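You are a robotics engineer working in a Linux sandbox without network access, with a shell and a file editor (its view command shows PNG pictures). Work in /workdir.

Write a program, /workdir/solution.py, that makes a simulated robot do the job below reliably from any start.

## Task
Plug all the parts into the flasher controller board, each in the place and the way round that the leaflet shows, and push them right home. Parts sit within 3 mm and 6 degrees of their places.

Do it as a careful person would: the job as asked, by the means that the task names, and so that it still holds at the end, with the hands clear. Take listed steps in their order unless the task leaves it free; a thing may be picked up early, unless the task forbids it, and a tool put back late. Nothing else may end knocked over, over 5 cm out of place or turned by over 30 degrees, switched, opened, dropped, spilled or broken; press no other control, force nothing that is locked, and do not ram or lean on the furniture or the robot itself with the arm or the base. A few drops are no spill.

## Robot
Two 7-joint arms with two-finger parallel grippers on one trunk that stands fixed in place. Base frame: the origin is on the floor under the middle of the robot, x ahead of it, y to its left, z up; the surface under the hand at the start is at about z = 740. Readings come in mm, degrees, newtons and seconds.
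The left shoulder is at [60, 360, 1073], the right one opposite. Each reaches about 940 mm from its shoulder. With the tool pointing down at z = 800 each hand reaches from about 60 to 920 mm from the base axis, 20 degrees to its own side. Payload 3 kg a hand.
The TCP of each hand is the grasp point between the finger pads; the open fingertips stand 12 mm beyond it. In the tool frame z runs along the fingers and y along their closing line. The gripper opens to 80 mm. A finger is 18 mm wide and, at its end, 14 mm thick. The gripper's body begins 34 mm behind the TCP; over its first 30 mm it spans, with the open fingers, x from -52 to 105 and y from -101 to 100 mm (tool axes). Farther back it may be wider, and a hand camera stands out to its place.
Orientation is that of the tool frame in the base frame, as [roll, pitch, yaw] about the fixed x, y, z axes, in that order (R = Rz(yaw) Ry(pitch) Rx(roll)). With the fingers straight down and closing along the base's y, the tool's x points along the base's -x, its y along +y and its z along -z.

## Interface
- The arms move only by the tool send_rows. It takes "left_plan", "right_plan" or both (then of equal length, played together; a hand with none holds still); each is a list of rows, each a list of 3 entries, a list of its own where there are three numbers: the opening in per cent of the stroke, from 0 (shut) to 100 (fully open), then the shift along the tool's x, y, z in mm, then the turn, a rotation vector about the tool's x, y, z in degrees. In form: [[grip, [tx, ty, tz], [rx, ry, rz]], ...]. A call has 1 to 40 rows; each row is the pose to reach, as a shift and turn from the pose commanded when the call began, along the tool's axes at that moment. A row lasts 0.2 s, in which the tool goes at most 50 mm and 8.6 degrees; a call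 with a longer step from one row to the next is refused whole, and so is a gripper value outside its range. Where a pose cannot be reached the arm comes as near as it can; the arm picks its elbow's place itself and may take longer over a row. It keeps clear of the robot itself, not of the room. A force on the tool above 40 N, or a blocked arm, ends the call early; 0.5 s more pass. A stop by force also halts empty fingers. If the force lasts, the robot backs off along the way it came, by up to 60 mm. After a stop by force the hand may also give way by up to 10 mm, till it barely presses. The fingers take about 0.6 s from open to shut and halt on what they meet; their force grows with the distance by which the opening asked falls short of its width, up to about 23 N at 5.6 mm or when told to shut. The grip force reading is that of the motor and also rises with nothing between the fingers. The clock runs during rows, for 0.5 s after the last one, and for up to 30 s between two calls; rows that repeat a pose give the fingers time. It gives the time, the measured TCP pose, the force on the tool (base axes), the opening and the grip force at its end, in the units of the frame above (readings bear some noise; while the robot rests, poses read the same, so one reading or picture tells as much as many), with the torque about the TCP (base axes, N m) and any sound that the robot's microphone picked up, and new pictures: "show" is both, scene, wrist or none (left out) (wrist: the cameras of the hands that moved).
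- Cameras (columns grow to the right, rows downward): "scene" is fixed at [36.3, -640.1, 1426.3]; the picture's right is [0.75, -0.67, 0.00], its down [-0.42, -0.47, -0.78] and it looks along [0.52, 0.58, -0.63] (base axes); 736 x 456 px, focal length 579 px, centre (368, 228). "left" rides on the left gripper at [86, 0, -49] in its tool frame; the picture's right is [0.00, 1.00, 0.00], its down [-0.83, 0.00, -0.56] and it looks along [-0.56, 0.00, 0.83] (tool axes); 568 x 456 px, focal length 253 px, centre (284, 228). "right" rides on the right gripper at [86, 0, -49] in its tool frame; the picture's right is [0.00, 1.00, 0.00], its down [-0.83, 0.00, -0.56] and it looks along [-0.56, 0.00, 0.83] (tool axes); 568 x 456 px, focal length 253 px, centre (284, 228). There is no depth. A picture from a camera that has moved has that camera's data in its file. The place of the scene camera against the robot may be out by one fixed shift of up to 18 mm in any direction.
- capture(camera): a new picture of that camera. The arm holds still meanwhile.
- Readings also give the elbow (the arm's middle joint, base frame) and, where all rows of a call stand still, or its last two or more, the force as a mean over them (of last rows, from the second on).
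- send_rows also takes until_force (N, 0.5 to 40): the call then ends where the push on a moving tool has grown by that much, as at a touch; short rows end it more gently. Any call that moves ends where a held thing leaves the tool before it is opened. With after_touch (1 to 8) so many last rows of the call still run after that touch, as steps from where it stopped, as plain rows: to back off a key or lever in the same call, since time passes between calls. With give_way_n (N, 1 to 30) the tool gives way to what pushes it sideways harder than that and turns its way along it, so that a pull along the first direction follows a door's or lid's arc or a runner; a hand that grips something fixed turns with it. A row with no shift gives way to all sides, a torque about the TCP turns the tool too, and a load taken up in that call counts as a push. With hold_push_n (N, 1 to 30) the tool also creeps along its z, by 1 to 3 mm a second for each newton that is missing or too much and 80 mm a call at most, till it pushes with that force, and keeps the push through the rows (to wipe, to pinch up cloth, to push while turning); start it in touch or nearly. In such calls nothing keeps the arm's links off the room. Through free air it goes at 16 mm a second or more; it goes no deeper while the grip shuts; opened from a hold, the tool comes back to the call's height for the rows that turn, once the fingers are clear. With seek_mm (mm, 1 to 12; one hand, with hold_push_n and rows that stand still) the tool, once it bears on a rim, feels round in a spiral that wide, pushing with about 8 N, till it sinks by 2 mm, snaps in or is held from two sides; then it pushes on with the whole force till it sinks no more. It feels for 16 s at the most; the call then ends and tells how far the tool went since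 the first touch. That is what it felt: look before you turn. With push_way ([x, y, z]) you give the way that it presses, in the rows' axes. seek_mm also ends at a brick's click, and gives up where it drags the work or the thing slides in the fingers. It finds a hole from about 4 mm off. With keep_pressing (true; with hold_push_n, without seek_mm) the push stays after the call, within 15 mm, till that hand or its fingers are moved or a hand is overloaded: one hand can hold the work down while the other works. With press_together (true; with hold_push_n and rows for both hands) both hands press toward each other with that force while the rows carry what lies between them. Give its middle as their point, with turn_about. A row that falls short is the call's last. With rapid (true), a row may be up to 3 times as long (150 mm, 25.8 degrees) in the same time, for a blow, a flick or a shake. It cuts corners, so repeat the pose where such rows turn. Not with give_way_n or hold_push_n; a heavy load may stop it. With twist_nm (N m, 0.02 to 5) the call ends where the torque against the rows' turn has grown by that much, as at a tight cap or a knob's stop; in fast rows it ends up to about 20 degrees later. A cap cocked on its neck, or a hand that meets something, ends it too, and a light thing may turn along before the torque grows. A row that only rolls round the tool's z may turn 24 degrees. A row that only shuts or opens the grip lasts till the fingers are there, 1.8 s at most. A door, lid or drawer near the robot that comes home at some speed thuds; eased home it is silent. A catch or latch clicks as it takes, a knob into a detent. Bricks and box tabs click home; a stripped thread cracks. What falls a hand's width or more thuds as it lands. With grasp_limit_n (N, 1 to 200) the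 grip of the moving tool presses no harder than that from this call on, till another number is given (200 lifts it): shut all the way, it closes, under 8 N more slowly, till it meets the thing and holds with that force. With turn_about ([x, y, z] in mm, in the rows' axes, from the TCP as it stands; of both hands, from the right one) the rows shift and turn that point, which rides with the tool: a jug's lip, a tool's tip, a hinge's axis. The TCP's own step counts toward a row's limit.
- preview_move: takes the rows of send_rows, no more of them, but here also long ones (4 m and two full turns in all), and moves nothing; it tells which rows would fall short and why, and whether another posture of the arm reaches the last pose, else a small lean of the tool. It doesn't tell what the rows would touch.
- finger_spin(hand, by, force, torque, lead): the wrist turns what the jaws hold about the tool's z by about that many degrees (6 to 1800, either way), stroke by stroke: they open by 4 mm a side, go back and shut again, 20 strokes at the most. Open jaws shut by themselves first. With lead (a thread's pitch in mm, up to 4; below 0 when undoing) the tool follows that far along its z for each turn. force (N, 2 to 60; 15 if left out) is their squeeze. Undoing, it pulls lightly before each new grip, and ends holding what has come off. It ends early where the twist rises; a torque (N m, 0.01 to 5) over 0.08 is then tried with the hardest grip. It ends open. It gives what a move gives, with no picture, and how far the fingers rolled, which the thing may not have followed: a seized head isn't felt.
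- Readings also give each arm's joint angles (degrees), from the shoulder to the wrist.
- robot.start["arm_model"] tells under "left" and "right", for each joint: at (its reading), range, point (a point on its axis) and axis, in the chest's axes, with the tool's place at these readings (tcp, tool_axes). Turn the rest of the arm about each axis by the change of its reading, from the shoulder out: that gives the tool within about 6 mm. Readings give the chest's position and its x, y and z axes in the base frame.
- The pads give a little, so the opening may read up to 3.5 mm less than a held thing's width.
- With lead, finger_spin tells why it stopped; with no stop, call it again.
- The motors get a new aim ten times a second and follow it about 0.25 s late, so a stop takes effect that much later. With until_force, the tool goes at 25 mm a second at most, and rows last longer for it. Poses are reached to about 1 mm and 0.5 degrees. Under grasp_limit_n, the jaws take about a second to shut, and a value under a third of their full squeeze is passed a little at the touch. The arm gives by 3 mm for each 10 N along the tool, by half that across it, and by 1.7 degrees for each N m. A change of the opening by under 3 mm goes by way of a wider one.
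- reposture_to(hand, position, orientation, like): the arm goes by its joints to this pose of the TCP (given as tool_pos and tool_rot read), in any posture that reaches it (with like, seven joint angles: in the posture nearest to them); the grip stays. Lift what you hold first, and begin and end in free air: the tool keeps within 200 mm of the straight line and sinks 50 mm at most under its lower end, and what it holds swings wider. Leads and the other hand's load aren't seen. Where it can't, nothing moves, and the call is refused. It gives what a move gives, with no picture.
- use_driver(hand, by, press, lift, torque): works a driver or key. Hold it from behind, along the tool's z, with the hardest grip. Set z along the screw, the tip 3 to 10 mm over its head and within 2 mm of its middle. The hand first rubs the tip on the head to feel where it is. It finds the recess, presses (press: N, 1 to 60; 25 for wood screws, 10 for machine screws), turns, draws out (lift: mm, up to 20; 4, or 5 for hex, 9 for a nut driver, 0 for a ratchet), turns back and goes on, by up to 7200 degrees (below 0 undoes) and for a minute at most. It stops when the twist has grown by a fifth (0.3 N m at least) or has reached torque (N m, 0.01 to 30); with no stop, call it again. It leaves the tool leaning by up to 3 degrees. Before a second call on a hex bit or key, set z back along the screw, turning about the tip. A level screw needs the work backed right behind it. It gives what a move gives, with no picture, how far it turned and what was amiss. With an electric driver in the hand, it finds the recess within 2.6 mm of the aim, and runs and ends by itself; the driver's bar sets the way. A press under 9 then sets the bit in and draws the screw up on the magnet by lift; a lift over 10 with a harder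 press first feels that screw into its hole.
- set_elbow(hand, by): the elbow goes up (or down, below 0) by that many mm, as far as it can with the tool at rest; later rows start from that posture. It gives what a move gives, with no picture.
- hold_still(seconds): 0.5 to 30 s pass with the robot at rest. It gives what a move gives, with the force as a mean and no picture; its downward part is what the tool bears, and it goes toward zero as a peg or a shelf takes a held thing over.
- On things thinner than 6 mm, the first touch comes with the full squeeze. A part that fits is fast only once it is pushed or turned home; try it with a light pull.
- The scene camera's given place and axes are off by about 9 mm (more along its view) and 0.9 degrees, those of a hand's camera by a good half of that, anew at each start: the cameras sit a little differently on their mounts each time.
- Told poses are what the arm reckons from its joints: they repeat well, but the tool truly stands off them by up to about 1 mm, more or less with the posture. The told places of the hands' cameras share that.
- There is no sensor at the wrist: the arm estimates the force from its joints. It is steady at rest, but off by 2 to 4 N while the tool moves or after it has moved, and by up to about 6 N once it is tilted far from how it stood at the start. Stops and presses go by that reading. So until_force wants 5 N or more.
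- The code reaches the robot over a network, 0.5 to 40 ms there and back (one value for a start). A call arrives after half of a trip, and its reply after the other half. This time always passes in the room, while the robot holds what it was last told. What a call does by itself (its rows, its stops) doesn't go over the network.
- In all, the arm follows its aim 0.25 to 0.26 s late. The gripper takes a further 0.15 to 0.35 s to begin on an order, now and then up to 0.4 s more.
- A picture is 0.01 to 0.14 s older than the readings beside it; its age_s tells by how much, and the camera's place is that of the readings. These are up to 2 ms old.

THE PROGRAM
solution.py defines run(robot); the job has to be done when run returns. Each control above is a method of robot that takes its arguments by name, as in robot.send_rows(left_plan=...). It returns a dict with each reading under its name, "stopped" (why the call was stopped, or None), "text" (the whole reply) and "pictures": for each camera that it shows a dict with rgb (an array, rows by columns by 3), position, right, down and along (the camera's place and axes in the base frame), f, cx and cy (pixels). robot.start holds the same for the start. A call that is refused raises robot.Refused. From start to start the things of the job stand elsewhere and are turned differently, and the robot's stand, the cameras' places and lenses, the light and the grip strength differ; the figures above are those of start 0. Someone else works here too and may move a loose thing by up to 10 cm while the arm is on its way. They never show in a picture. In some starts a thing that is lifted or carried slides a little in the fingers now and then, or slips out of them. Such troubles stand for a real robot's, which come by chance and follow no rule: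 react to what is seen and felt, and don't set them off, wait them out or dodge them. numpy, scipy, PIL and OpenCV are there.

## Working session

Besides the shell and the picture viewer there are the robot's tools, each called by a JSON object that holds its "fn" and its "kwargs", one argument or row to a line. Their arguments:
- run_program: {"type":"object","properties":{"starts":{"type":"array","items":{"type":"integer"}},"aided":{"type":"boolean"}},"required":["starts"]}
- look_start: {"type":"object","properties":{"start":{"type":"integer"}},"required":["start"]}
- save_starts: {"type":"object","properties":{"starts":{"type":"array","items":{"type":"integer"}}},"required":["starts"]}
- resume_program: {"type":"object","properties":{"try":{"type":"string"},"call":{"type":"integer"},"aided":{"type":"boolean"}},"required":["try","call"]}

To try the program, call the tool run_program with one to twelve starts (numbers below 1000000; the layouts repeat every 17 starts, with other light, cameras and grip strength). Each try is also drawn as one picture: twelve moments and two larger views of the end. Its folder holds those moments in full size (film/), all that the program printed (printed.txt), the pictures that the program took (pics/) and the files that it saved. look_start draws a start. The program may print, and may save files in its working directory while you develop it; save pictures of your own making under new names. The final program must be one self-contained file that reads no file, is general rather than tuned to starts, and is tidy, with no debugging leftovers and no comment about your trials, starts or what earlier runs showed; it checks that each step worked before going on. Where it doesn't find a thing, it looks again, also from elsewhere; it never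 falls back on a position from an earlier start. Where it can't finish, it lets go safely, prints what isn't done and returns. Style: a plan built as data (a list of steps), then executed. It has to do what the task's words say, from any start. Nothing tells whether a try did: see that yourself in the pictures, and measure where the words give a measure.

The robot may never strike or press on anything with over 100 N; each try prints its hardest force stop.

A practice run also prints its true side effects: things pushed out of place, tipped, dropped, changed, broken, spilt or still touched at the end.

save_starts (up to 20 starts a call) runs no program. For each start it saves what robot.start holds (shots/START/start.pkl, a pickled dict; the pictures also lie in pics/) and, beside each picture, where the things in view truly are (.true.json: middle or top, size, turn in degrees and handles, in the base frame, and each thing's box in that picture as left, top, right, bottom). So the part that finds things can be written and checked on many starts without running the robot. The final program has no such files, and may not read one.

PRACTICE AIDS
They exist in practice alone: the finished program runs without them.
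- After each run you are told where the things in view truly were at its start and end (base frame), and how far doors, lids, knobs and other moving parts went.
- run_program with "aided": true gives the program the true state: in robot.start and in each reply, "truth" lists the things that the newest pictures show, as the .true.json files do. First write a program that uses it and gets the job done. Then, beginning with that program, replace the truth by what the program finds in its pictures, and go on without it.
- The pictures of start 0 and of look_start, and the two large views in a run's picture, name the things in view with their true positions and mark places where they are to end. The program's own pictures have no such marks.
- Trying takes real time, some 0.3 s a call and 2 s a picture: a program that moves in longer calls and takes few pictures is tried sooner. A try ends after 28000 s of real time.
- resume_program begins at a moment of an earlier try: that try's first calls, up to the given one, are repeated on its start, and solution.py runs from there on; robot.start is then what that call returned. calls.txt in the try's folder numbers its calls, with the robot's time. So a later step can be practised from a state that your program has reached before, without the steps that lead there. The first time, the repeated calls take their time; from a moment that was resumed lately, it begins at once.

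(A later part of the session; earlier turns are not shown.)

```bash
cd /workdir; cat src/j_job.py
```

```text
# ----------------------------------------------------------------------------------------------
# The job
# ----------------------------------------------------------------------------------------------

@dataclass(frozen=True)
class Step:
    kind: Kind
    socket: str


PLAN = [
    Step(ORANGE_PLUG, "12 V IN"), Step(GREEN_PLUG, "LAMP 1"), Step(GREEN_PLUG, "LAMP 2"), Step(GREEN_PLUG, "LAMP 3"),
    Step(CARD, "TIMER"), Step(RELAY, "RELAY 1"), Step(RELAY, "RELAY 2"), Step(RELAY, "RELAY 3"),
    Step(KNOB, "RATE"), Step(BUZZER, "BUZZER"),
    Step(BLUE_FUSE, "FUSE 3"), Step(YELLOW_FUSE, "FUSE 2"), Step(RED_FUSE, "FUSE 1"),
]

TOUCH, PUSH = 6.0, 23.0
# How a held part may be off: across the camera's sight, slid down, and slid round the fingers' closing line.
OFFSETS = ((-2, 0, 0), (2, 0, 0), *itertools.product([0], (0, 3.5, 6, 8.5), (0, 12, -12, 24, -24)))


def found_in_hand(part, picture, others):
    """A held part where a picture from that hand shows it: about where it should be, unless it has clearly slid."""
    pivot, rivals = picture.tool @ shift(0, 0, 7), []
    sideways = unit(np.cross(part.centre - picture.eye, pivot[:3, 1]))
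    for across, drop, swing in OFFSETS:
        where = shift(across * sideways - drop * Z) @ pivot @ turn(Y, swing) @ inverse(pivot) @ part.pose
        sigmas = (0.5, 0.3, 0.5, 0.7, 4 if drop or swing else 1.5, 0.7)
        rival = fit(part.at(where, doubt_of(where, sigmas, pivot)), [picture], others, (3, 2, 1.5))
        merit = 0.5 * agreement(rival, [picture], others) + 0.75 * edge_support(rival, [picture], others)
        rivals.append((merit - 0.07 * bool(drop or swing) - 0.004 * (abs(across) + drop) - 0.002 * abs(swing), rival))
    return max(rivals, key=lambda pair: pair[0])[1]


class Job(Workplace):
    """tried: the tool's poses at the grasps so far, so that one that came to nothing isn't tried again."""

    def __init__(self, robot, plan):
        super().__init__(robot, [step.kind for step in plan])
        self.tried = []

    def choose(self, step):
        """A part for a step and its next move, or None."""
        home = self.scene.home(step.socket)
        for part in sorted((part for part in self.scene.loose if part.kind is step.kind),
                           key=lambda part: distance(part.pose, home)):
            if part.kind is BUZZER and part.upright and not part.blades_seen:
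                part = self.find_blades(part)
            move = Planner(self.scene, self.arms, part, step.socket, self.tried).next_move()
            if move:
                return part, move
        return None

    def take(self, part, move):
        arm, grasp = move.arm, move.grasp
        self.set_out(move.course)
        arm.opening = grasp.opening
        self.go_over(arm, grasp.pick, left_out=part)
        seen = self.look_at(arm, part)
        change = step_between(part.pose, seen.pose)
        if np.linalg.norm(change[3:]) > 20 or seen.blades_seen != part.blades_seen:
            raise Trouble("it doesn't lie as it did")
        swing = rotation_vector(seen.pose @ inverse(part.pose))[2]
        pick = shift(*seen.centre[:2], 0) @ turn(Z, swing) @ shift(*-part.centre[:2], 0) @ grasp.pick
        self.tried.append(grasp.pick)
        arm.move_to(raised(pick, HOVER - 15))
        to_the_bench = finger_boxes(0).at(pick).lowest < self.scene.level + 1
        if arm.feel(raised(pick, -2 * to_the_bench), TOUCH, slowly=8):
            if not to_the_bench or arm.tool[2, 3] > pick[2, 3] + 2.5:
                raise Trouble("the fingers met something")
            arm.move([raised(arm.tool, 0.3)])
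        held = pinched(inverse(arm.tool) @ seen.pose, grasp.hold) if grasp.square else inverse(arm.tool) @ seen.pose
        arm.grip(0)
        if not grasp.width - 3.5 < arm.width < grasp.width + 2.5:
            raise Trouble(f"the fingers shut to {arm.width:.1f} mm")
        self.forget(seen)
        arm.load = Load(seen.at(held), arm.width, arm.tool)
        arm.move_to(hover_over(arm.tool))

    def carry_to(self, arm, goal):
        """Brings the load over a goal, finds how it sits in the fingers, and gives the picture."""
        load = arm.load
        self.go_over(arm, load.tool_for(goal))
        if arm.lost_load:
            raise Trouble("it slipped out of the fingers")
        picture = arm.picture()
        load.part = load.part.at(inverse(picture.tool) @ found_in_hand(arm.held, picture, self.scene.things()).pose)
        if not has_room(load.tool_for(goal), finger_boxes(round(load.width)), self.scene):
            raise Trouble("it has turned in the fingers")
        return picture

    def lower(self, arm, put):
        """Lowers the load until it rests."""
        arm.move_to(raised(put, HOVER - 15))
        if arm.feel(raised(put, -2.5), TOUCH - 1, slowly=8):
            arm.move([raised(arm.tool, 0.3)])

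    def let_go(self, arm):
        arm.load = None
        arm.grip(arm.width + RELEASE)
        arm.move_to(hover_over(arm.tool))

    def set_down(self, arm, goal):
        self.carry_to(arm, goal)
        self.lower(arm, arm.load.tool_for(goal))
        aside = arm.held.centre - apply(goal, arm.load.part.model.centre)
        part = self.note(replace(arm.held, pose=shift(*aside[:2], 0) @ goal, blades_seen=False))
        self.let_go(arm)
        self.look_at(arm, part)

    def push_in(self, arm, goal):
        """Feels the load into its socket and pushes it home. Tells whether it snapped in."""
        put, depth = arm.load.tool_for(goal), arm.load.part.kind.depth
        arm.move_to(raised(put, HOVER - 15))
        arm.sounds = ""
        arm.feel(raised(put, -2), TOUCH + 2, slowly=depth + 6)
        height = arm.tool[2, 3] - put[2, 3]
        if height > depth - 1.4 and "snap" not in arm.sounds:
            arm.seek(PUSH, 3)
        else:
            arm.feel(raised(arm.tool, -height - 12), PUSH, slowly=25)
        return "snap" in arm.sounds

    def plug_in(self, arm, step, goal):
        """Tries the load in its socket: as the board was found, then as the last picture shows it, then turned a little."""
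        for by_picture, way in ((False, 0), (True, 0), (False, 1), (False, -1))[:4 if step.kind is BUZZER else 3]:
            picture = self.carry_to(arm, goal)
            correction = picture.tool @ inverse(self.registered(picture, [arm.held]).tool)
            aim = goal @ turn(Z, 11 * way * (step.kind is BUZZER))
            if self.push_in(arm, correction @ aim if by_picture else aim):
                self.let_go(arm)
                return self.check_seat(arm, step, goal)
            arm.move_to(raised(arm.tool, 25))
        raise Trouble("it doesn't go in")

    def seat_of(self, arm, kind, goal):
        """A part as the hand above its socket sees it there, and whether it is right home."""
        home, pictures, others = Part(kind.model, goal, kind=kind, lead=1.0), [], self.scene.things()
        for picture in self.views_of(arm, home.centre):
            pictures.append(self.registered(picture, [home]))
            snug = fitted(loosened(home, (0.4, 0.4, 0.4, 0.7, 0.7, 0.7)), pictures, others)
            loose = max((fitted(loosened(home.at(raised(goal, height)), (1.5, 1.5, 2.5, 4, 4, 4)), pictures, others)
                         for height in (0, 4, 8)), key=lambda part: part.merit)
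            for part in (loose, snug):
                miss = step_between(goal, part.pose)
                if (np.linalg.norm(miss[:3]) < 1.8 and np.linalg.norm(miss[3:]) < 5
                        and part.merit > max(loose.merit - 0.06, SURE - 0.05)):
                    return part, True
        return loose, False

    def press_on(self, part):
        """Presses on the top of a part with the shut fingers, and gives the arm that did."""
        top = np.r_[part.centre[:2], apply(part.pose, part.model.corners)[:, 2].max()]
        tools = [(0, tool_pose(top + (FINGERTIP + 1) * Z, yaw)) for yaw in range(0, 360, 30)]
        found = self.best_visit(tools, finger_boxes(0), self.arms)
        if not found:
            raise Trouble("there is no room to press on it")
        arm, tool = found
        arm.grip(0)
        self.go_over(arm, tool)
        arm.feel(raised(tool, -part.kind.depth - 8), PUSH, slowly=20)
        arm.move_to(hover_over(tool))
        return arm

    def check_seat(self, arm, step, goal):
        """Enters a part as plugged in, if it is right home or can be pressed home."""
        part, at_home = self.seat_of(arm, step.kind, goal)
        miss = step_between(goal, part.pose)
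        if not at_home and part.merit > SURE and math.hypot(*miss[:2]) < 2 and np.linalg.norm(miss[3:]) < 20:
            part, at_home = self.seat_of(self.press_on(part), step.kind, goal)
        if not at_home:
            self.leads.append(part.centre)
            if part.merit > SURE:
                self.note(part)
            raise Trouble("it doesn't sit right")
        self.scene.placed[step.socket] = step.kind

    def put_back(self, arm):
        """Lowers a load with the hand as it was at the pick: where it came from or, if that was the board, on a spot."""
        scene, pick = self.scene, arm.load.pick
        if height_under([scene.board], [pick[:3, 3]])[0] > scene.level:
            height = pick[2, 3] + scene.level - arm.fingers.at(pick).lowest + 1
            tools = [(-number, shift(*spot[:2], height) @ turn(Z, yaw) @ pose(pick[:3, :3]))
                     for number, spot in enumerate(scene.spots(pick[:3, 3], scene.obstacles())) for yaw in range(0, 360, 45)]
            pick = (self.best_visit(tools, arm.fingers, [arm]) or (arm, pick))[1]
        self.go_over(arm, pick)
        self.lower(arm, pick)

    def free_hands(self):
        """Puts a load back or, failing that, down where it is, and lifts the hands clear."""
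        for arm in self.arms:
            if arm.load:
                arm.grip(0)
                try:
                    if not arm.lost_load:
                        self.put_back(arm)
                except Trouble:
                    arm.feel(raised(arm.tool, self.scene.level - arm.fingers.at(arm.tool).lowest - 2), TOUCH)
                self.leads.append(arm.held.centre)
                arm.load = None
            if arm.opening == 0:
                arm.grip(arm.width + RELEASE)
            if arm.tool[2, 3] < self.scene.level + 80:
                arm.move_to(hover_over(arm.tool))

    def recover(self, trouble):
        """After a trouble: frees the hands, and finds again what has gone missing."""
        with contextlib.suppress(Trouble):
            self.free_hands()
            if isinstance(trouble, BoardMoved):
                self.survey()
            elif self.leads:
                self.search()

    def carry_out(self, step):
        """Works on a step until it is done, or until there is nothing more to try."""
        for _ in range(8):
            try:
                part, move = self.choose(step) or (None, None)
                if not move:
                    return
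                self.take(part, move)
                if move.plugs_in:
                    return self.plug_in(move.arm, step, move.goal)
                self.set_down(move.arm, move.goal)
            except Trouble as trouble:
                print(f"{step.kind.name} for {step.socket}: {trouble}")
                self.recover(trouble)

    def undone(self, plan):
        return [step for step in plan if not self.scene or step.socket not in self.scene.placed]


def run(robot):
    job = Job(robot, PLAN)
    for _ in range(3):
        try:
            job.survey()
            for step in job.undone(PLAN):
                job.carry_out(step)
            job.park(*job.arms)
        except Trouble as trouble:
            print(trouble)
        if not job.undone(PLAN):
            print("All the parts are plugged in.")
            return
    print("Not done:", "; ".join(f"{step.kind.name} into {step.socket}" for step in job.undone(PLAN)))
```

```bash
cd /workdir; cat src/a_geometry.py src/b_shapes.py src/c_kit.py
```

```text
"""Plugs the thirteen parts into the flasher controller board, in the leaflet's order.

Lengths are in mm and angles in degrees; a pose is a 4 x 4 matrix.
"""
import contextlib
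import copy
import functools
import itertools
import math
from dataclasses import dataclass, field, replace

import cv2
import numpy as np
from scipy.optimize import least_squares
from scipy.spatial import ConvexHull
from scipy.spatial.transform import Rotation

# ----------------------------------------------------------------------------------------------
# Geometry
# ----------------------------------------------------------------------------------------------

X, Y, Z = np.eye(3)


def pose(rotation=None, position=(0, 0, 0)):
    result = np.eye(4)
    if rotation is not None:
        result[:3, :3] = rotation
    result[:3, 3] = position
    return result


def shift(*position):
    return pose(position=np.ravel(position))


def rotation_by(vector):
    """The rotation matrix of a rotation vector."""
    return cv2.Rodrigues(np.radians(np.asarray(vector, float)))[0]


def rotation_vector(rotation):
    return Rotation.from_matrix(rotation[:3, :3]).as_rotvec(degrees=True)


def turn(axis, angle):
    return pose(rotation_by(axis * angle))


def inverse(transform):
    back = transform[:3, :3].T
    return pose(back, -back @ transform[:3, 3])


def apply(transform, points):
    return np.asarray(points, float) @ transform[:3, :3].T + transform[:3, 3]


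def nudged(transform, step):
    """The pose after a step (shift and rotation vector) along its own axes."""
    return transform @ pose(rotation_by(step[3:]), step[:3])


def step_between(first, second):
    relative = inverse(first) @ second
    return np.r_[relative[:3, 3], rotation_vector(relative)]


def adjoint(transform):
    """Takes a small step along a frame's own axes to the frame in which its pose is given."""
    rotation = transform[:3, :3]
    lever = np.radians(np.cross(transform[:3, 3], rotation.T).T)
    return np.block([[rotation, lever], [np.zeros((3, 3)), rotation]])


def unit(vectors):
    return vectors / (np.linalg.norm(vectors, axis=-1, keepdims=True) + 1e-12)


def dot(first, second):
    return np.sum(first * second, axis=-1)


def distance(first, second):
    return float(np.linalg.norm(first[:3, 3] - second[:3, 3]))


def wrap(angle):
    return (angle + 180) % 360 - 180


def bearing(vector):
    return math.degrees(math.atan2(vector[1], vector[0]))


def angle_between(first, second):
    return math.degrees(math.acos(np.clip(first @ second, -1, 1)))


def tool_pose(position, yaw=0, tilt=0):
    """Fingers down; at yaw 0 the camera is on the robot's side, and a tilt above 0 raises it."""
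    return shift(position) @ turn(Z, yaw) @ turn(Y, 180 + tilt)


def tool_yaw(tool):
    return bearing(tool[:3, 1]) - 90


def tool_tilt(tool):
    return math.degrees(math.atan2(tool[2, 0], -tool[2, 2]))


class Boxes:
    """A set of oriented boxes, for collision tests."""

    def __init__(self, centres=(), axes=(), halves=()):
        self.centres = np.reshape(centres, (-1, 3))
        self.axes = np.reshape(axes, (-1, 3, 3))
        self.halves = np.reshape(halves, (-1, 3))

    @classmethod
    def spanning(cls, *spans):
        """Boxes along the axes, each given as (x0, x1, y0, y1, z0, z1)."""
        spans = np.reshape(spans, (-1, 3, 2)).astype(float)
        return cls(spans.mean(2), np.tile(np.eye(3), (len(spans), 1, 1)), np.ptp(spans, axis=2) / 2)

    def at(self, transform):
        return Boxes(apply(transform, self.centres), transform[:3, :3] @ self.axes, self.halves)

    def __add__(self, other):
        return Boxes(np.vstack([self.centres, other.centres]), np.vstack([self.axes, other.axes]),
                     np.vstack([self.halves, other.halves]))

    @property
    def lowest(self):
        return np.min(self.centres[:, 2] - dot(np.abs(self.axes[:, 2]), self.halves))

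    def only(self, chosen):
        return Boxes(self.centres[chosen], self.axes[chosen], self.halves[chosen])

    def within(self, point, radius):
        return self.only(self.distances(point)[0] < radius)

    def distances(self, points):
        """How far each point is from each box."""
        local = (np.reshape(points, (-1, 3)) - self.centres[:, None]) @ self.axes
        beyond = np.maximum(np.abs(local) - self.halves[:, None], 0)
        return np.sqrt(np.einsum("bpi,bpi->pb", beyond, beyond))

    def gap(self, other, enough=30.0):
        """The least gap to another set, by separating axes; below 0 where they overlap."""
        reach = np.linalg.norm(self.halves, axis=1)[:, None] + enough
        mine, theirs = np.nonzero(other.distances(self.centres) < reach)
        if not len(mine):
            return enough
        a, b = self.axes[mine].transpose(0, 2, 1), other.axes[theirs].transpose(0, 2, 1)
        crossed = np.cross(a[:, :, None], b[:, None]).reshape(-1, 9, 3)
        length = np.linalg.norm(crossed, axis=2, keepdims=True)
        crossed = np.where(length > 1e-3, crossed / (length + 1e-9), a[:, :1])
        ways = np.concatenate([a, b, crossed], axis=1)
        apart = np.abs(ways @ (other.centres[theirs] - self.centres[mine])[:, :, None])
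        apart -= np.abs(ways @ self.axes[mine]) @ self.halves[mine][:, :, None]
        apart -= np.abs(ways @ other.axes[theirs]) @ other.halves[theirs][:, :, None]
        return min(enough, float(apart.max(axis=1).min()))




# ----------------------------------------------------------------------------------------------
# Shapes
# ----------------------------------------------------------------------------------------------

# Each material's colour where the bench looks (140, 140, 140), and how widely its shade varies.
PALETTE = {
    "bench": (140, 140, 140, 0.12), "black": (44, 42, 41, 0.35), "white": (205, 195, 182, 0.25),
    "metal": (150, 144, 138, 0.45), "grey": (93, 91, 90, 0.3), "pink": (204, 147, 149, 0.3),
    "laminate": (40, 84, 48, 0.3), "green": (62, 112, 56, 0.35), "orange": (170, 85, 36, 0.35),
    "red": (172, 50, 44, 0.3), "yellow": (207, 165, 42, 0.3), "blue": (52, 82, 156, 0.3),
    "navy": (45, 56, 100, 0.3), "teal": (47, 81, 112, 0.3), "brass": (100, 84, 44, 0.5),
    "cream": (175, 160, 130, 0.3), "tape": (195, 168, 65, 0.2), "shadow": (100, 100, 100, 0.2),
    "unknown": (90, 90, 90, 1.0),
}
MATERIAL = {name: number for number, name in enumerate(PALETTE)}


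class Solid:
    """A convex body of one material, its edges rounded by a radius."""

    def __init__(self, corners, material, rounding=0.0):
        self.corners, self.material, self.rounding = np.array(corners, float), material, rounding
        hull = ConvexHull(self.corners)
        planes, face = np.unique(hull.equations.round(5) + 0.0, axis=0, return_inverse=True)
        self.normals, self.offsets = planes[:, :3], -planes[:, 3]
        self.edges = [(*np.intersect1d(hull.simplices[a], hull.simplices[b]), face[a], face[b])
                      for a, others in enumerate(hull.neighbors) for b in others if face[a] < face[b]]
        self.low, self.high = self.corners.min(0), self.corners.max(0)
        self.centre, self.radius = (self.low + self.high) / 2, np.linalg.norm(self.high - self.low) / 2

    def at(self, transform):
        return Solid(apply(transform, self.corners), self.material, self.rounding)


def block(x, y, z, material, rounding=0.0):
    """A box; each extent is a pair of bounds, or a width about 0."""
    spans = [span if np.ndim(span) else (-span / 2, span / 2) for span in (x, y, z)]
    return Solid(list(itertools.product(*spans)), material, rounding)


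def about(middle, width):
    return middle - width / 2, middle + width / 2


def drum(radii, heights, material, sides=24):
    """A round body about z, with a radius for each height."""
    angles = np.linspace(0, 2 * np.pi, sides, endpoint=False)
    return Solid([(radius * math.cos(a), radius * math.sin(a), z)
                  for radius, z in zip(itertools.cycle(radii), heights) for a in angles], material)


def mark(x, y, z, material):
    """A patch of colour, or the mouth of a hole, on a face that looks up."""
    return block(x, y, (z - 0.05, z + 0.05), material)


def blade(width, length, material):
    """A flat contact that hangs from the origin, broad along x, with a tapered end."""
    outline = [(width / 2, 0), (width / 2, 1.5 - length), (width / 2 - 1, -length)]
    return Solid([(side * x, y, z) for x, z in outline for side in (-1, 1) for y in (-0.4, 0.4)], material)


class Model:
    """Solids that belong together, with points spread along their edges."""

    def __init__(self, solids, spacing=1.0):
        self.solids = solids
        self.corners = np.vstack([solid.corners for solid in solids])
        self.centre = (self.corners.min(0) + self.corners.max(0)) / 2
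        self.radius = np.linalg.norm(self.corners - self.centre, axis=1).max()
        self.materials = np.array([MATERIAL[solid.material] for solid in solids] + [-1])
        bulky = [solid for solid in solids if min(solid.high - solid.low) > 0.5]
        self.boxes = Boxes.spanning(*(np.c_[solid.low, solid.high] for solid in bulky))
        rows = []
        for number, solid in enumerate(solids):
            for first, second, face, other in solid.edges:
                start, way = solid.corners[first], solid.corners[second] - solid.corners[first]
                length = np.linalg.norm(way)
                count = min(max(round(length / spacing), 1), 40)
                rows += [(*(start + way * (k + 0.5) / count), *(way / length), *solid.normals[face],
                          *solid.normals[other], min(length / count, spacing), solid.rounding, number)
                         for k in range(count if length > 0.5 else 0)]
        self.edge_points = np.array(rows)

    def cast(self, eyes, rays):
        """For rays of unit length: how far each goes, the solid it meets (or -1) and the normal there."""
        eyes = np.broadcast_to(eyes, rays.shape)
        depth, met, normal = np.full(len(rays), np.inf), np.full(len(rays), -1), np.zeros(rays.shape)
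        ahead = dot(self.centre - eyes, rays)
        close = np.flatnonzero(dot(self.centre - eyes, self.centre - eyes) - ahead ** 2 < self.radius ** 2)
        if not len(close):
            return depth, met, normal
        eyes, rays = eyes[close], rays[close]
        eye_along, eye_square = dot(eyes, rays), dot(eyes, eyes)
        for number, solid in enumerate(self.solids):
            centre = solid.centre
            miss = centre @ centre - 2 * eyes @ centre + eye_square - (rays @ centre - eye_along) ** 2
            some = np.flatnonzero(miss < solid.radius ** 2)
            if not len(some):
                continue
            slope = solid.normals @ rays[some].T + 1e-12
            cut = (solid.offsets[:, None] - solid.normals @ eyes[some].T) / slope
            enter, leave = np.where(slope < 0, cut, -np.inf), np.where(slope > 0, cut, np.inf).min(0)
            near = enter.max(0)
            hit = (near > 0) & (near < leave) & (near < depth[close[some]])
            index = close[some[hit]]
            depth[index], met[index], normal[index] = near[hit], number, solid.normals[enter[:, hit].argmax(0)]
        return depth, met, normal


@dataclass(eq=False)
class Thing:
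    """A model at a pose; doubt is the covariance of a step along the pose's own axes."""
    model: Model
    pose: np.ndarray
    doubt: np.ndarray = None

    @property
    def centre(self):
        return apply(self.pose, self.model.centre)

    @property
    def boxes(self):
        return self.model.boxes.at(self.pose)


def doubt_of(where, sigmas, frame=None):
    """A pose's covariance, from deviations along a frame's axes: the base's, put at the pose, if none."""
    frame = shift(where[:3, 3]) if frame is None else frame
    spread = adjoint(inverse(where) @ frame) * np.asarray(sigmas, float)
    return spread @ spread.T


def cast(things, eye, rays):
    """How far rays go among things, and the material (-1 for none) and normal that they meet."""
    depth, material, normal = np.full(len(rays), np.inf), np.full(len(rays), -1), np.zeros(rays.shape)
    for thing in things:
        rotation = thing.pose[:3, :3]
        reached, met, facing = thing.model.cast((eye - thing.pose[:3, 3]) @ rotation, rays @ rotation)
        nearer = reached < depth
        depth[nearer], material[nearer] = reached[nearer], thing.model.materials[met[nearer]]
        normal[nearer] = facing[nearer] @ rotation.T
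    return depth, material, normal


# ----------------------------------------------------------------------------------------------
# The kit. A part's origin is where it bears on its socket; at home its axes are the board's:
# x to the right, y to the back, z up.
# ----------------------------------------------------------------------------------------------

def plug_model(poles, material):
    width, places = 5.08 * poles + 1.2, 5.08 * (np.arange(poles) - (poles - 1) / 2)
    half = width / 2 - 1.35
    stub = [(side * (x - cut), y - math.copysign(cut, y), z) for side in (-1, 1)
            for x, y in ((half, 3.3), (half, -1.1), (half - 2.2, -3.3)) for z, cut in ((0, 0), (-7.3, 0), (-8, 0.5))]
    screw = drum([1.8], (0, 0.3), "metal", 10).at(turn(X, 90))
    return Model([block(width, 14, (0, 15), material, 0.4), Solid(stub, material)]
                 + [screw.at(shift(x, -7, 9.2)) for x in places]
                 + [mark(about(x, 3.3), (0, 4.4), 15.1, "black") for x in places])


def relay_model():
    return Model([block(23, 15.5, (0, 26), "black", 0.6), mark(about(-8.25, 4), 13.2, 26.1, "white")]
                 + [blade(6.4, 11, "brass").at(shift(x, 0, 0) @ turn(Z, 90)) for x in (-7.5, -1.4)]
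                 + [blade(4.8, 11, "brass").at(shift(6.5, y, 0)) for y in (-4.2, 4.2)])


def card_model():
    return Model([block(40, 1.6, (0, 31.3), "navy"), block(27.6, 1.6, (-8.5, 0), "brass"),
                  block((-12, 8), (-3.9, -0.8), (15.5, 23.5), "black"),
                  block((12, 16.2), (-4, -0.8), (7, 20.5), "metal", 1.0)])


def fuse_model(material):
    return Model([block(18.4, 3.8, (0, 10.5), material, 0.2), block(19, 4.8, (10.5, 12.4), material, 0.3)]
                 + [blade(5.3, 6.9, "metal").at(shift(x, 0, 0)) for x in (-4.6, 4.6)])


def buzzer_model():
    return Model([drum((11.5, 11.5, 10.4), (0, 14.9, 16), "white", 32), drum([2], (16, 16.1), "black", 12)]
                 + [blade(3.2, 8, "metal").at(shift(x, 0, 0) @ turn(Z, 90)) for x in (-6, 6)])


def knob_model():
    return Model([drum([10.9], (0, 2.3), "black"), drum((9.3, 8.3, 7.5), (2.3, 17.2, 18), "black"),
                  drum([6.75], (18, 18.1), "white")])


RELAY_SOCKET = [block(26.3, 19.3, (-12.5, 0), "grey"), mark(about(-16.1, 2.9), 16.4, -12.5, "white")]
COLUMNS = (-90, -48, -6)

# Each socket: where its part's origin belongs on the board, and its solids about that point.
SOCKETS = {
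    "12 V IN": ((88, 44, 9.9), [block(24.7, 12.7, (-9.9, 0), "orange")]),
    "TIMER": ((62, 4, 10.9), [block(40.4, 9.5, (-10.9, 0), "cream")]),
    "BUZZER": ((40, -38, 9.4), [block(23.1, 12.1, (-9.4, 0), "black")]),
    "RATE": ((92, -38, 7.7), [block(13.8, 13.8, (-7.7, 0), "teal"), drum([3], (0, 9), "metal", 12)]),
    **{f"LAMP {k}": ((x, 44, 9.9), [block(19.5, 12.7, (-9.9, 0), "green")]) for k, x in enumerate(COLUMNS, 1)},
    **{f"RELAY {k}": ((x, 2, 12.5), RELAY_SOCKET) for k, x in enumerate(COLUMNS, 1)},
    **{f"FUSE {k}": ((x, -40, 9.9), [block(23.1, 9.1, (-9.9, 0), "black")]) for k, x in enumerate(COLUMNS, 1)},
}

BOARD_HEIGHT, PLATE_HEIGHT, HOLDER_HEIGHT = 26.6, 6.3, 17.0
BOARD = Model([block(230, 130, (-1.6, 0), "laminate"),
               block(251.3, 159.6, (-BOARD_HEIGHT, PLATE_HEIGHT - BOARD_HEIGHT), "metal", 1.0),
               block((-124, -112.5), 124, (-20.3, 1.9), "black"),
               block((112.5, 124), 124, (-20.3, 1.9), "black")]
              + [solid.at(shift(place)) for place, solids in SOCKETS.values() for solid in solids], 2.0)
LEAFLET = Model([Solid([(x, y, z) for x in (-210, 210) for y, z in ((0, 0), (193, 0), (145, 265))], "white")], 10.0)
LEAFLET.boxes = Boxes.spanning((-212, 212, 0, 120, 0, 305)).at(turn(X, -28.7))
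TAPE = Model([mark(13, 1600, 0.05, "tape")], 20.0)
HOLDER = Model([block(96, 136, (3, HOLDER_HEIGHT), "pink"), block(100, 140, (0, 3), "black")], 3.0)
BENCH = Model([block(4000, 4000, (-30, 0), "bench")], 500.0)


@dataclass(eq=False)
class Hold:
    """A box on a part that the fingers can pinch along the y of its frame."""
    frame: np.ndarray
    size: np.ndarray


def holds(yaws, x, y, z):
    """The holds that close across a box at these yaws; a quarter turn swaps its sides."""
    box = block(x, y, z, "unknown")
    size = box.high - box.low
    return [Hold(shift(box.centre) @ turn(Z, yaw), size[[1, 0, 2]] if yaw == 90 and len(yaws) < 3 else size) for yaw in yaws]


@dataclass(eq=False)
class Kind:
    """A kind of part.

    turns: the yaws that leave it the same. ups: its axes that may point up at rest.
    depth: how far it goes into its socket. stands: whether it can be stood on the bench.
    """
    name: str
    model: Model
    colour: str
    turns: tuple
    ups: tuple
    holds: list
    depth: float
    stands: bool = True

    def __post_init__(self):
        self.rests = []
        for up in map(unit, np.array(self.ups, float)):
            axis = unit(np.cross(up, Z)) if abs(up[2]) < 0.999 else X
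            tipped = turn(axis, angle_between(up, Z))
            foot = [*apply(tipped, self.model.centre)[:2], apply(tipped, self.model.corners)[:, 2].min()]
            self.rests.append(shift(-np.array(foot)) @ tipped)


ROUND, ALL_ROUND = tuple(range(0, 360, 30)), range(0, 180, 15)
ANY_FACE = (Z, -Y, Y, X, -X, -Z)
ORANGE_PLUG, GREEN_PLUG = (
    Kind(f"{colour} plug", plug_model(poles, colour), colour, (0,), ANY_FACE,
         holds((0, 90), 5.08 * poles + 1.2, 14, (0, 15)), 8) for colour, poles in (("orange", 4), ("green", 3)))
RELAY = Kind("relay", relay_model(), "black", (0,), ANY_FACE, holds((0, 90), 23, 15.5, (0, 26)), 11)
CARD = Kind("timer card", card_model(), "navy", (0,), (Z, -Y, (0, 1, 0.12)),
            holds([0], (-12, 8), (-3.9, 0.8), (15.5, 23.5)) + holds([90], 40, 1.6, (0, 31.3)), 8.5, stands=False)
KNOB = Kind("knob", knob_model(), "black", ROUND, (Z, (0, 1, -0.15), -Z), holds(ALL_ROUND, 10, 18, (3, 17)), 9)
BUZZER = Kind("buzzer", buzzer_model(), "white", (0, 180), (Z, Y, X, -Z), holds(ALL_ROUND, 10, 23, (0, 15)), 8)
RED_FUSE, YELLOW_FUSE, BLUE_FUSE = (
    Kind(f"{colour} fuse", fuse_model(colour), colour, (0, 180), ((0, 1, 0.035), X, -Z),
         holds((0, 90), 18.8, 4.2, (0, 12.4)), 6.9, stands=False) for colour in ("red", "yellow", "blue"))
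KINDS = (ORANGE_PLUG, GREEN_PLUG, RELAY, CARD, KNOB, BUZZER, RED_FUSE, YELLOW_FUSE, BLUE_FUSE)
```

```bash
cd /workdir; cat src/g_arm.py
```

```text
# ----------------------------------------------------------------------------------------------
# The arms
# ----------------------------------------------------------------------------------------------

class Trouble(Exception):
    """A step didn't work as planned."""


FULL_OPENING = 80.0
FINGERTIP = 12.0
CAMERA_PLACE = (86, 0, -49)
PAD_OUTLINE = np.float32([(9, -6), (9, FINGERTIP), (-9, FINGERTIP), (-9, -6)])
HAND_BODY = (Boxes.spanning((-22, 22, -102, 102, -42, -34), (-32, 32, -102, 102, -126, -40),
                            (-52, -28, -16, 16, -86, -46), (-50, 50, -50, 50, -270, -126))
             + Boxes.spanning((-26, 0, -15, 15, -26, 0), (-90, -26, -9, 9, -22, 2)).at(shift(99, 0, -49) @ turn(Y, -34)))
TRUNK = Boxes.spanning((-200, 150, -220, 220, 0, 1500))
LINK_RADIUS = 62.0
READY_HEIGHT = 1000.0
PARKED_JOINTS = (-30, -26, 0, 148, 0, 58, -30)
# Ways to hold the upper arm, the most natural first: where it leans to, from the arm's plane, and how far.
LEANS = ((0, 0), (-40, 25), (40, 25), (-40, -25), (40, -25), (-75, 40), (75, 40), (-75, -40), (75, -40))


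@functools.lru_cache(maxsize=None)
def finger_boxes(opening):
    slices = ((9, 0, 14, -7, FINGERTIP), (10.5, 2, 21, -14, -3), (10.5, 2, 28, -34, -14))
    return Boxes.spanning(*((-x, x, *sorted((side * (opening / 2 + inner), side * (opening / 2 + outer))), low, high)
                            for x, inner, outer, low, high in slices for side in (-1, 1)))


def glide(start, end, swing=None, step=45.0, angle=8.0):
    """Poses from one to another, easing in and out; swing is the change of yaw, the short way if None."""
    swing = wrap(tool_yaw(end) - tool_yaw(start)) if swing is None else swing
    travel, rest = end[:3, 3] - start[:3, 3], rotation_vector(inverse(turn(Z, swing) @ start) @ end)
    count = math.ceil(max(np.linalg.norm(travel) / step, math.hypot(swing, np.linalg.norm(rest)) / angle) - 0.001)
    speeds = np.r_[0.5, np.ones(count - 1), 0.5] if count else []
    return [pose(rotation_by(Z * swing * share) @ start[:3, :3] @ rotation_by(rest * share), start[:3, 3] + travel * share)
            for share in np.cumsum(speeds) / count]


def raised(tool, height):
    return shift(0, 0, height) @ tool


class Linkage:
    """An arm's joints, to tell ahead how it will follow a path. Each row of joint angles is one posture."""

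    def __init__(self, model, chest):
        self.rest, self.limits = np.array(model["at"]), np.array(model["range"])
        self.limits[3, 0] = 22
        points, axes = apply(chest, [*model["point"], model["tcp"]]), unit(np.array(model["axis"]) @ chest[:3, :3].T)
        self.shoulder, self.spans, self.axes = points[0], np.diff(points, axis=0), axes
        self.crosses = np.cross(np.eye(3), axes[:, None])
        self.tool_axes = chest[:3, :3] @ Rotation.from_matrix(np.transpose(model["tool_axes"])).as_matrix()

    def posed(self, joints):
        """The tool's axes, a point on each joint's axis followed by the TCP, and the joints' axes."""
        angles = np.radians(joints - self.rest)[..., None, None]
        turns = np.eye(3) + np.sin(angles) * self.crosses + (1 - np.cos(angles)) * (self.crosses @ self.crosses)
        rotations = np.stack(list(itertools.accumulate(turns.swapaxes(0, 1), np.matmul)), axis=1)
        spans, axes = (np.einsum("nkij,kj->nki", rotations, vectors) for vectors in (self.spans, self.axes))
        points = self.shoulder + np.insert(spans.cumsum(1), 0, 0, axis=1)
        return rotations[:, -1] @ self.tool_axes, points, axes

    def solve(self, joints, target, rounds):
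        """Takes postures to a pose with the least turning of the joints, as the arm does. Tells which got there."""
        for _ in range(rounds):
            rotation, points, axes = self.posed(joints)
            miss = np.c_[(target[:3, 3] - points[:, -1]) / 1000, np.cross(rotation, target[:3, :3], axis=-2).sum(-1) / 2]
            slopes = np.dstack([np.cross(axes, points[:, -1:] - points[:, :-1]) / 1000, axes])
            step = slopes @ np.linalg.solve(slopes.swapaxes(1, 2) @ slopes + 1e-6 * np.eye(6), miss[..., None])
            joints = joints + np.degrees(step[..., 0]).clip(-25, 25)
        return joints, np.abs(miss).max(1) < 0.002

    def spare(self, joints):
        """How far each posture is from the end of a joint's range."""
        return np.minimum(joints - self.limits[:, 0], self.limits[:, 1] - joints).min(1)

    def links(self, joints):
        """The middles of balls that cover the forearm and the wrist."""
        points = self.posed(joints)[1]
        return np.linspace(points[:, 3], points[:, 4], 5, axis=1)[:, 2:]


@dataclass(eq=False)
class Camera:
    """A hand's camera: its told and its true pose on the tool, and its colour cast."""
    told: np.ndarray
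    mount: np.ndarray
    tint: np.ndarray = 1.0
    pad_point: np.ndarray = None


def told_pose(shot):
    axes = np.transpose([shot["right"], shot["down"], shot["along"]])
    return pose(Rotation.from_matrix(axes).as_matrix(), shot["position"])


@dataclass(eq=False)
class Load:
    """A part in a hand, its pose in the tool's axes; the width at which it was pinched, and the tool's pose then."""
    part: Part
    width: float
    pick: np.ndarray

    def tool_for(self, goal):
        return goal @ inverse(self.part.pose)


class Arm:
    """One arm. reading is the robot's latest reply, which both arms share."""

    def __init__(self, robot, name, reading):
        self.robot, self.name, self.reading = robot, name, reading
        self.side = 1 if name == "left" else -1
        chest = pose(np.transpose(reading["chest axes"]), reading["chest position"])
        self.linkage = Linkage(robot.start["arm_model"][name], chest)
        self.camera = Camera(*[inverse(self.tool) @ told_pose(robot.start["pictures"][name])] * 2)
        self.opening, self.load, self.sounds = FULL_OPENING, None, ""
        self.parking = tool_pose((400, 560 * self.side, 1050))
        self.keep_out = Boxes.spanning((150, 520, *about(-560 * self.side, 260), 1020, 1700))

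    @property
    def tool(self):
        rotation = Rotation.from_euler("xyz", self.reading[f"{self.name}_tool_rot"], degrees=True)
        return pose(rotation.as_matrix(), self.reading[f"{self.name}_tool_pos"])

    @property
    def joints(self):
        return np.array(self.reading[f"{self.name}_joint angles"])

    @property
    def width(self):
        return self.reading[f"{self.name}_width"]

    @property
    def fingers(self):
        """The boxes of the fingers and of what they hold, in the tool's axes."""
        return finger_boxes(round(max(self.opening, self.width))) + (self.load.part.boxes if self.load else Boxes())

    @property
    def held(self):
        """The part in the hand, as it stands in the room."""
        return self.load.part.at(self.tool @ self.load.part.pose)

    @property
    def lost_load(self):
        return self.width < min(self.load.width - 2.5, 1.0)

    def reaches(self, tool):
        """Whether the wrist, which lies to one side of the tool's axis, would be within the arm's length."""
        x, y, z = apply(inverse(tool), self.linkage.shoulder)
        return math.hypot(math.hypot(x, y) - 88, z + 207) < 716

    def ready_for(self, tool):
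        """The pose, high over the bench, from which the hand sets out for another and to which it goes back."""
        return tool_pose((500, self.side * np.clip(self.side * tool[1, 3], 60, 400), READY_HEIGHT), tool_yaw(tool))

    def postures_at(self, tool):
        """Postures with the fingers pointing about down at a pose, the most natural first."""
        heading = -self.side * bearing(tool[:3, 3] - self.linkage.shoulder)
        roll = wrap(heading + self.side * tool_yaw(tool) + 45) - 45
        guesses = [(heading + way, lean, -way, 120, 0, 60, roll + turns) for turns in (0, -360, 360) for way, lean in LEANS
                   if abs(roll + turns + 45) < 215]
        joints, reached = self.linkage.solve(np.array(guesses), tool, 8)
        return joints[reached & (self.linkage.spare(joints) > 8)]

    def call(self, control, **arguments):
        """One call of the robot's. Gives why it stopped, or None."""
        try:
            reply = control(**arguments)
        except self.robot.Refused as refusal:
            raise Trouble(f"a move was refused: {refusal}") from refusal
        self.reading.update(reply)
        self.sounds += str(reply.get("heard", ""))
        return reply["stopped"]

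    def send(self, poses, **options):
        """Takes the tool through poses in one call."""
        steps, grip = [step_between(self.tool, where).tolist() for where in poses], 100 * self.opening / FULL_OPENING
        return self.call(self.robot.send_rows, **{f"{self.name}_plan": [[grip, step[:3], step[3:]] for step in steps]}, **options)

    def reposture(self, tool, joints):
        """Goes to a pose by the joints, which undoes the drift that they gather from move to move."""
        orientation = Rotation.from_matrix(tool[:3, :3]).as_euler("xyz", degrees=True)
        if self.call(self.robot.reposture_to, hand=self.name, position=tool[:3, 3].tolist(),
                     orientation=orientation.tolist(), like=[float(angle) for angle in joints]):
            raise Trouble(f"the {self.name} arm was held up")

    def move(self, path):
        """Goes along a path in free air."""
        while path:
            turned = np.array([np.linalg.norm(step_between(self.tool, where)[3:]) for where in path[:40]])
            count = len(turned) if turned.max() < 165 else int(np.argmax(turned >= 165))
            stopped, end = self.send(path[:count]), path[count - 1]
            if not stopped and 3 < distance(self.tool, end) < 20:
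                stopped = self.send(glide(self.tool, end))
            if stopped or distance(self.tool, end) > 6:
                raise Trouble(f"the {self.name} arm was held up: {stopped or 'out of reach'}")
            path = path[count:]

    def move_to(self, target):
        """Goes straight to a pose close by."""
        self.move(glide(self.tool, target, step=20, angle=5))

    def feel(self, target, force, slowly=4.0):
        """Goes up or down to a pose, the last stretch slowly. Tells whether it met that force on the way."""
        before = raised(target, np.clip(self.tool[2, 3] - target[2, 3], -slowly, slowly))
        path = glide(self.tool, before, step=5, angle=2) + glide(before, target, step=1.2)
        return self.send(path[:40] or [target], until_force=force) is not None

    def seek(self, force, radius):
        """Feels round for the hole under what it holds, and pushes down into it."""
        self.send([self.tool] * 2, hold_push_n=force, seek_mm=radius, push_way=(-self.tool[2, :3]).tolist())

    def grip(self, opening):
        self.opening = float(np.clip(opening, 0, FULL_OPENING))
        self.send([self.tool] * 2)

    def picture(self):
        shot = self.robot.capture(camera=self.name)["pictures"][self.name]
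        return Picture(shot, self.camera, told_pose(shot) @ inverse(self.camera.told), self.width)
```

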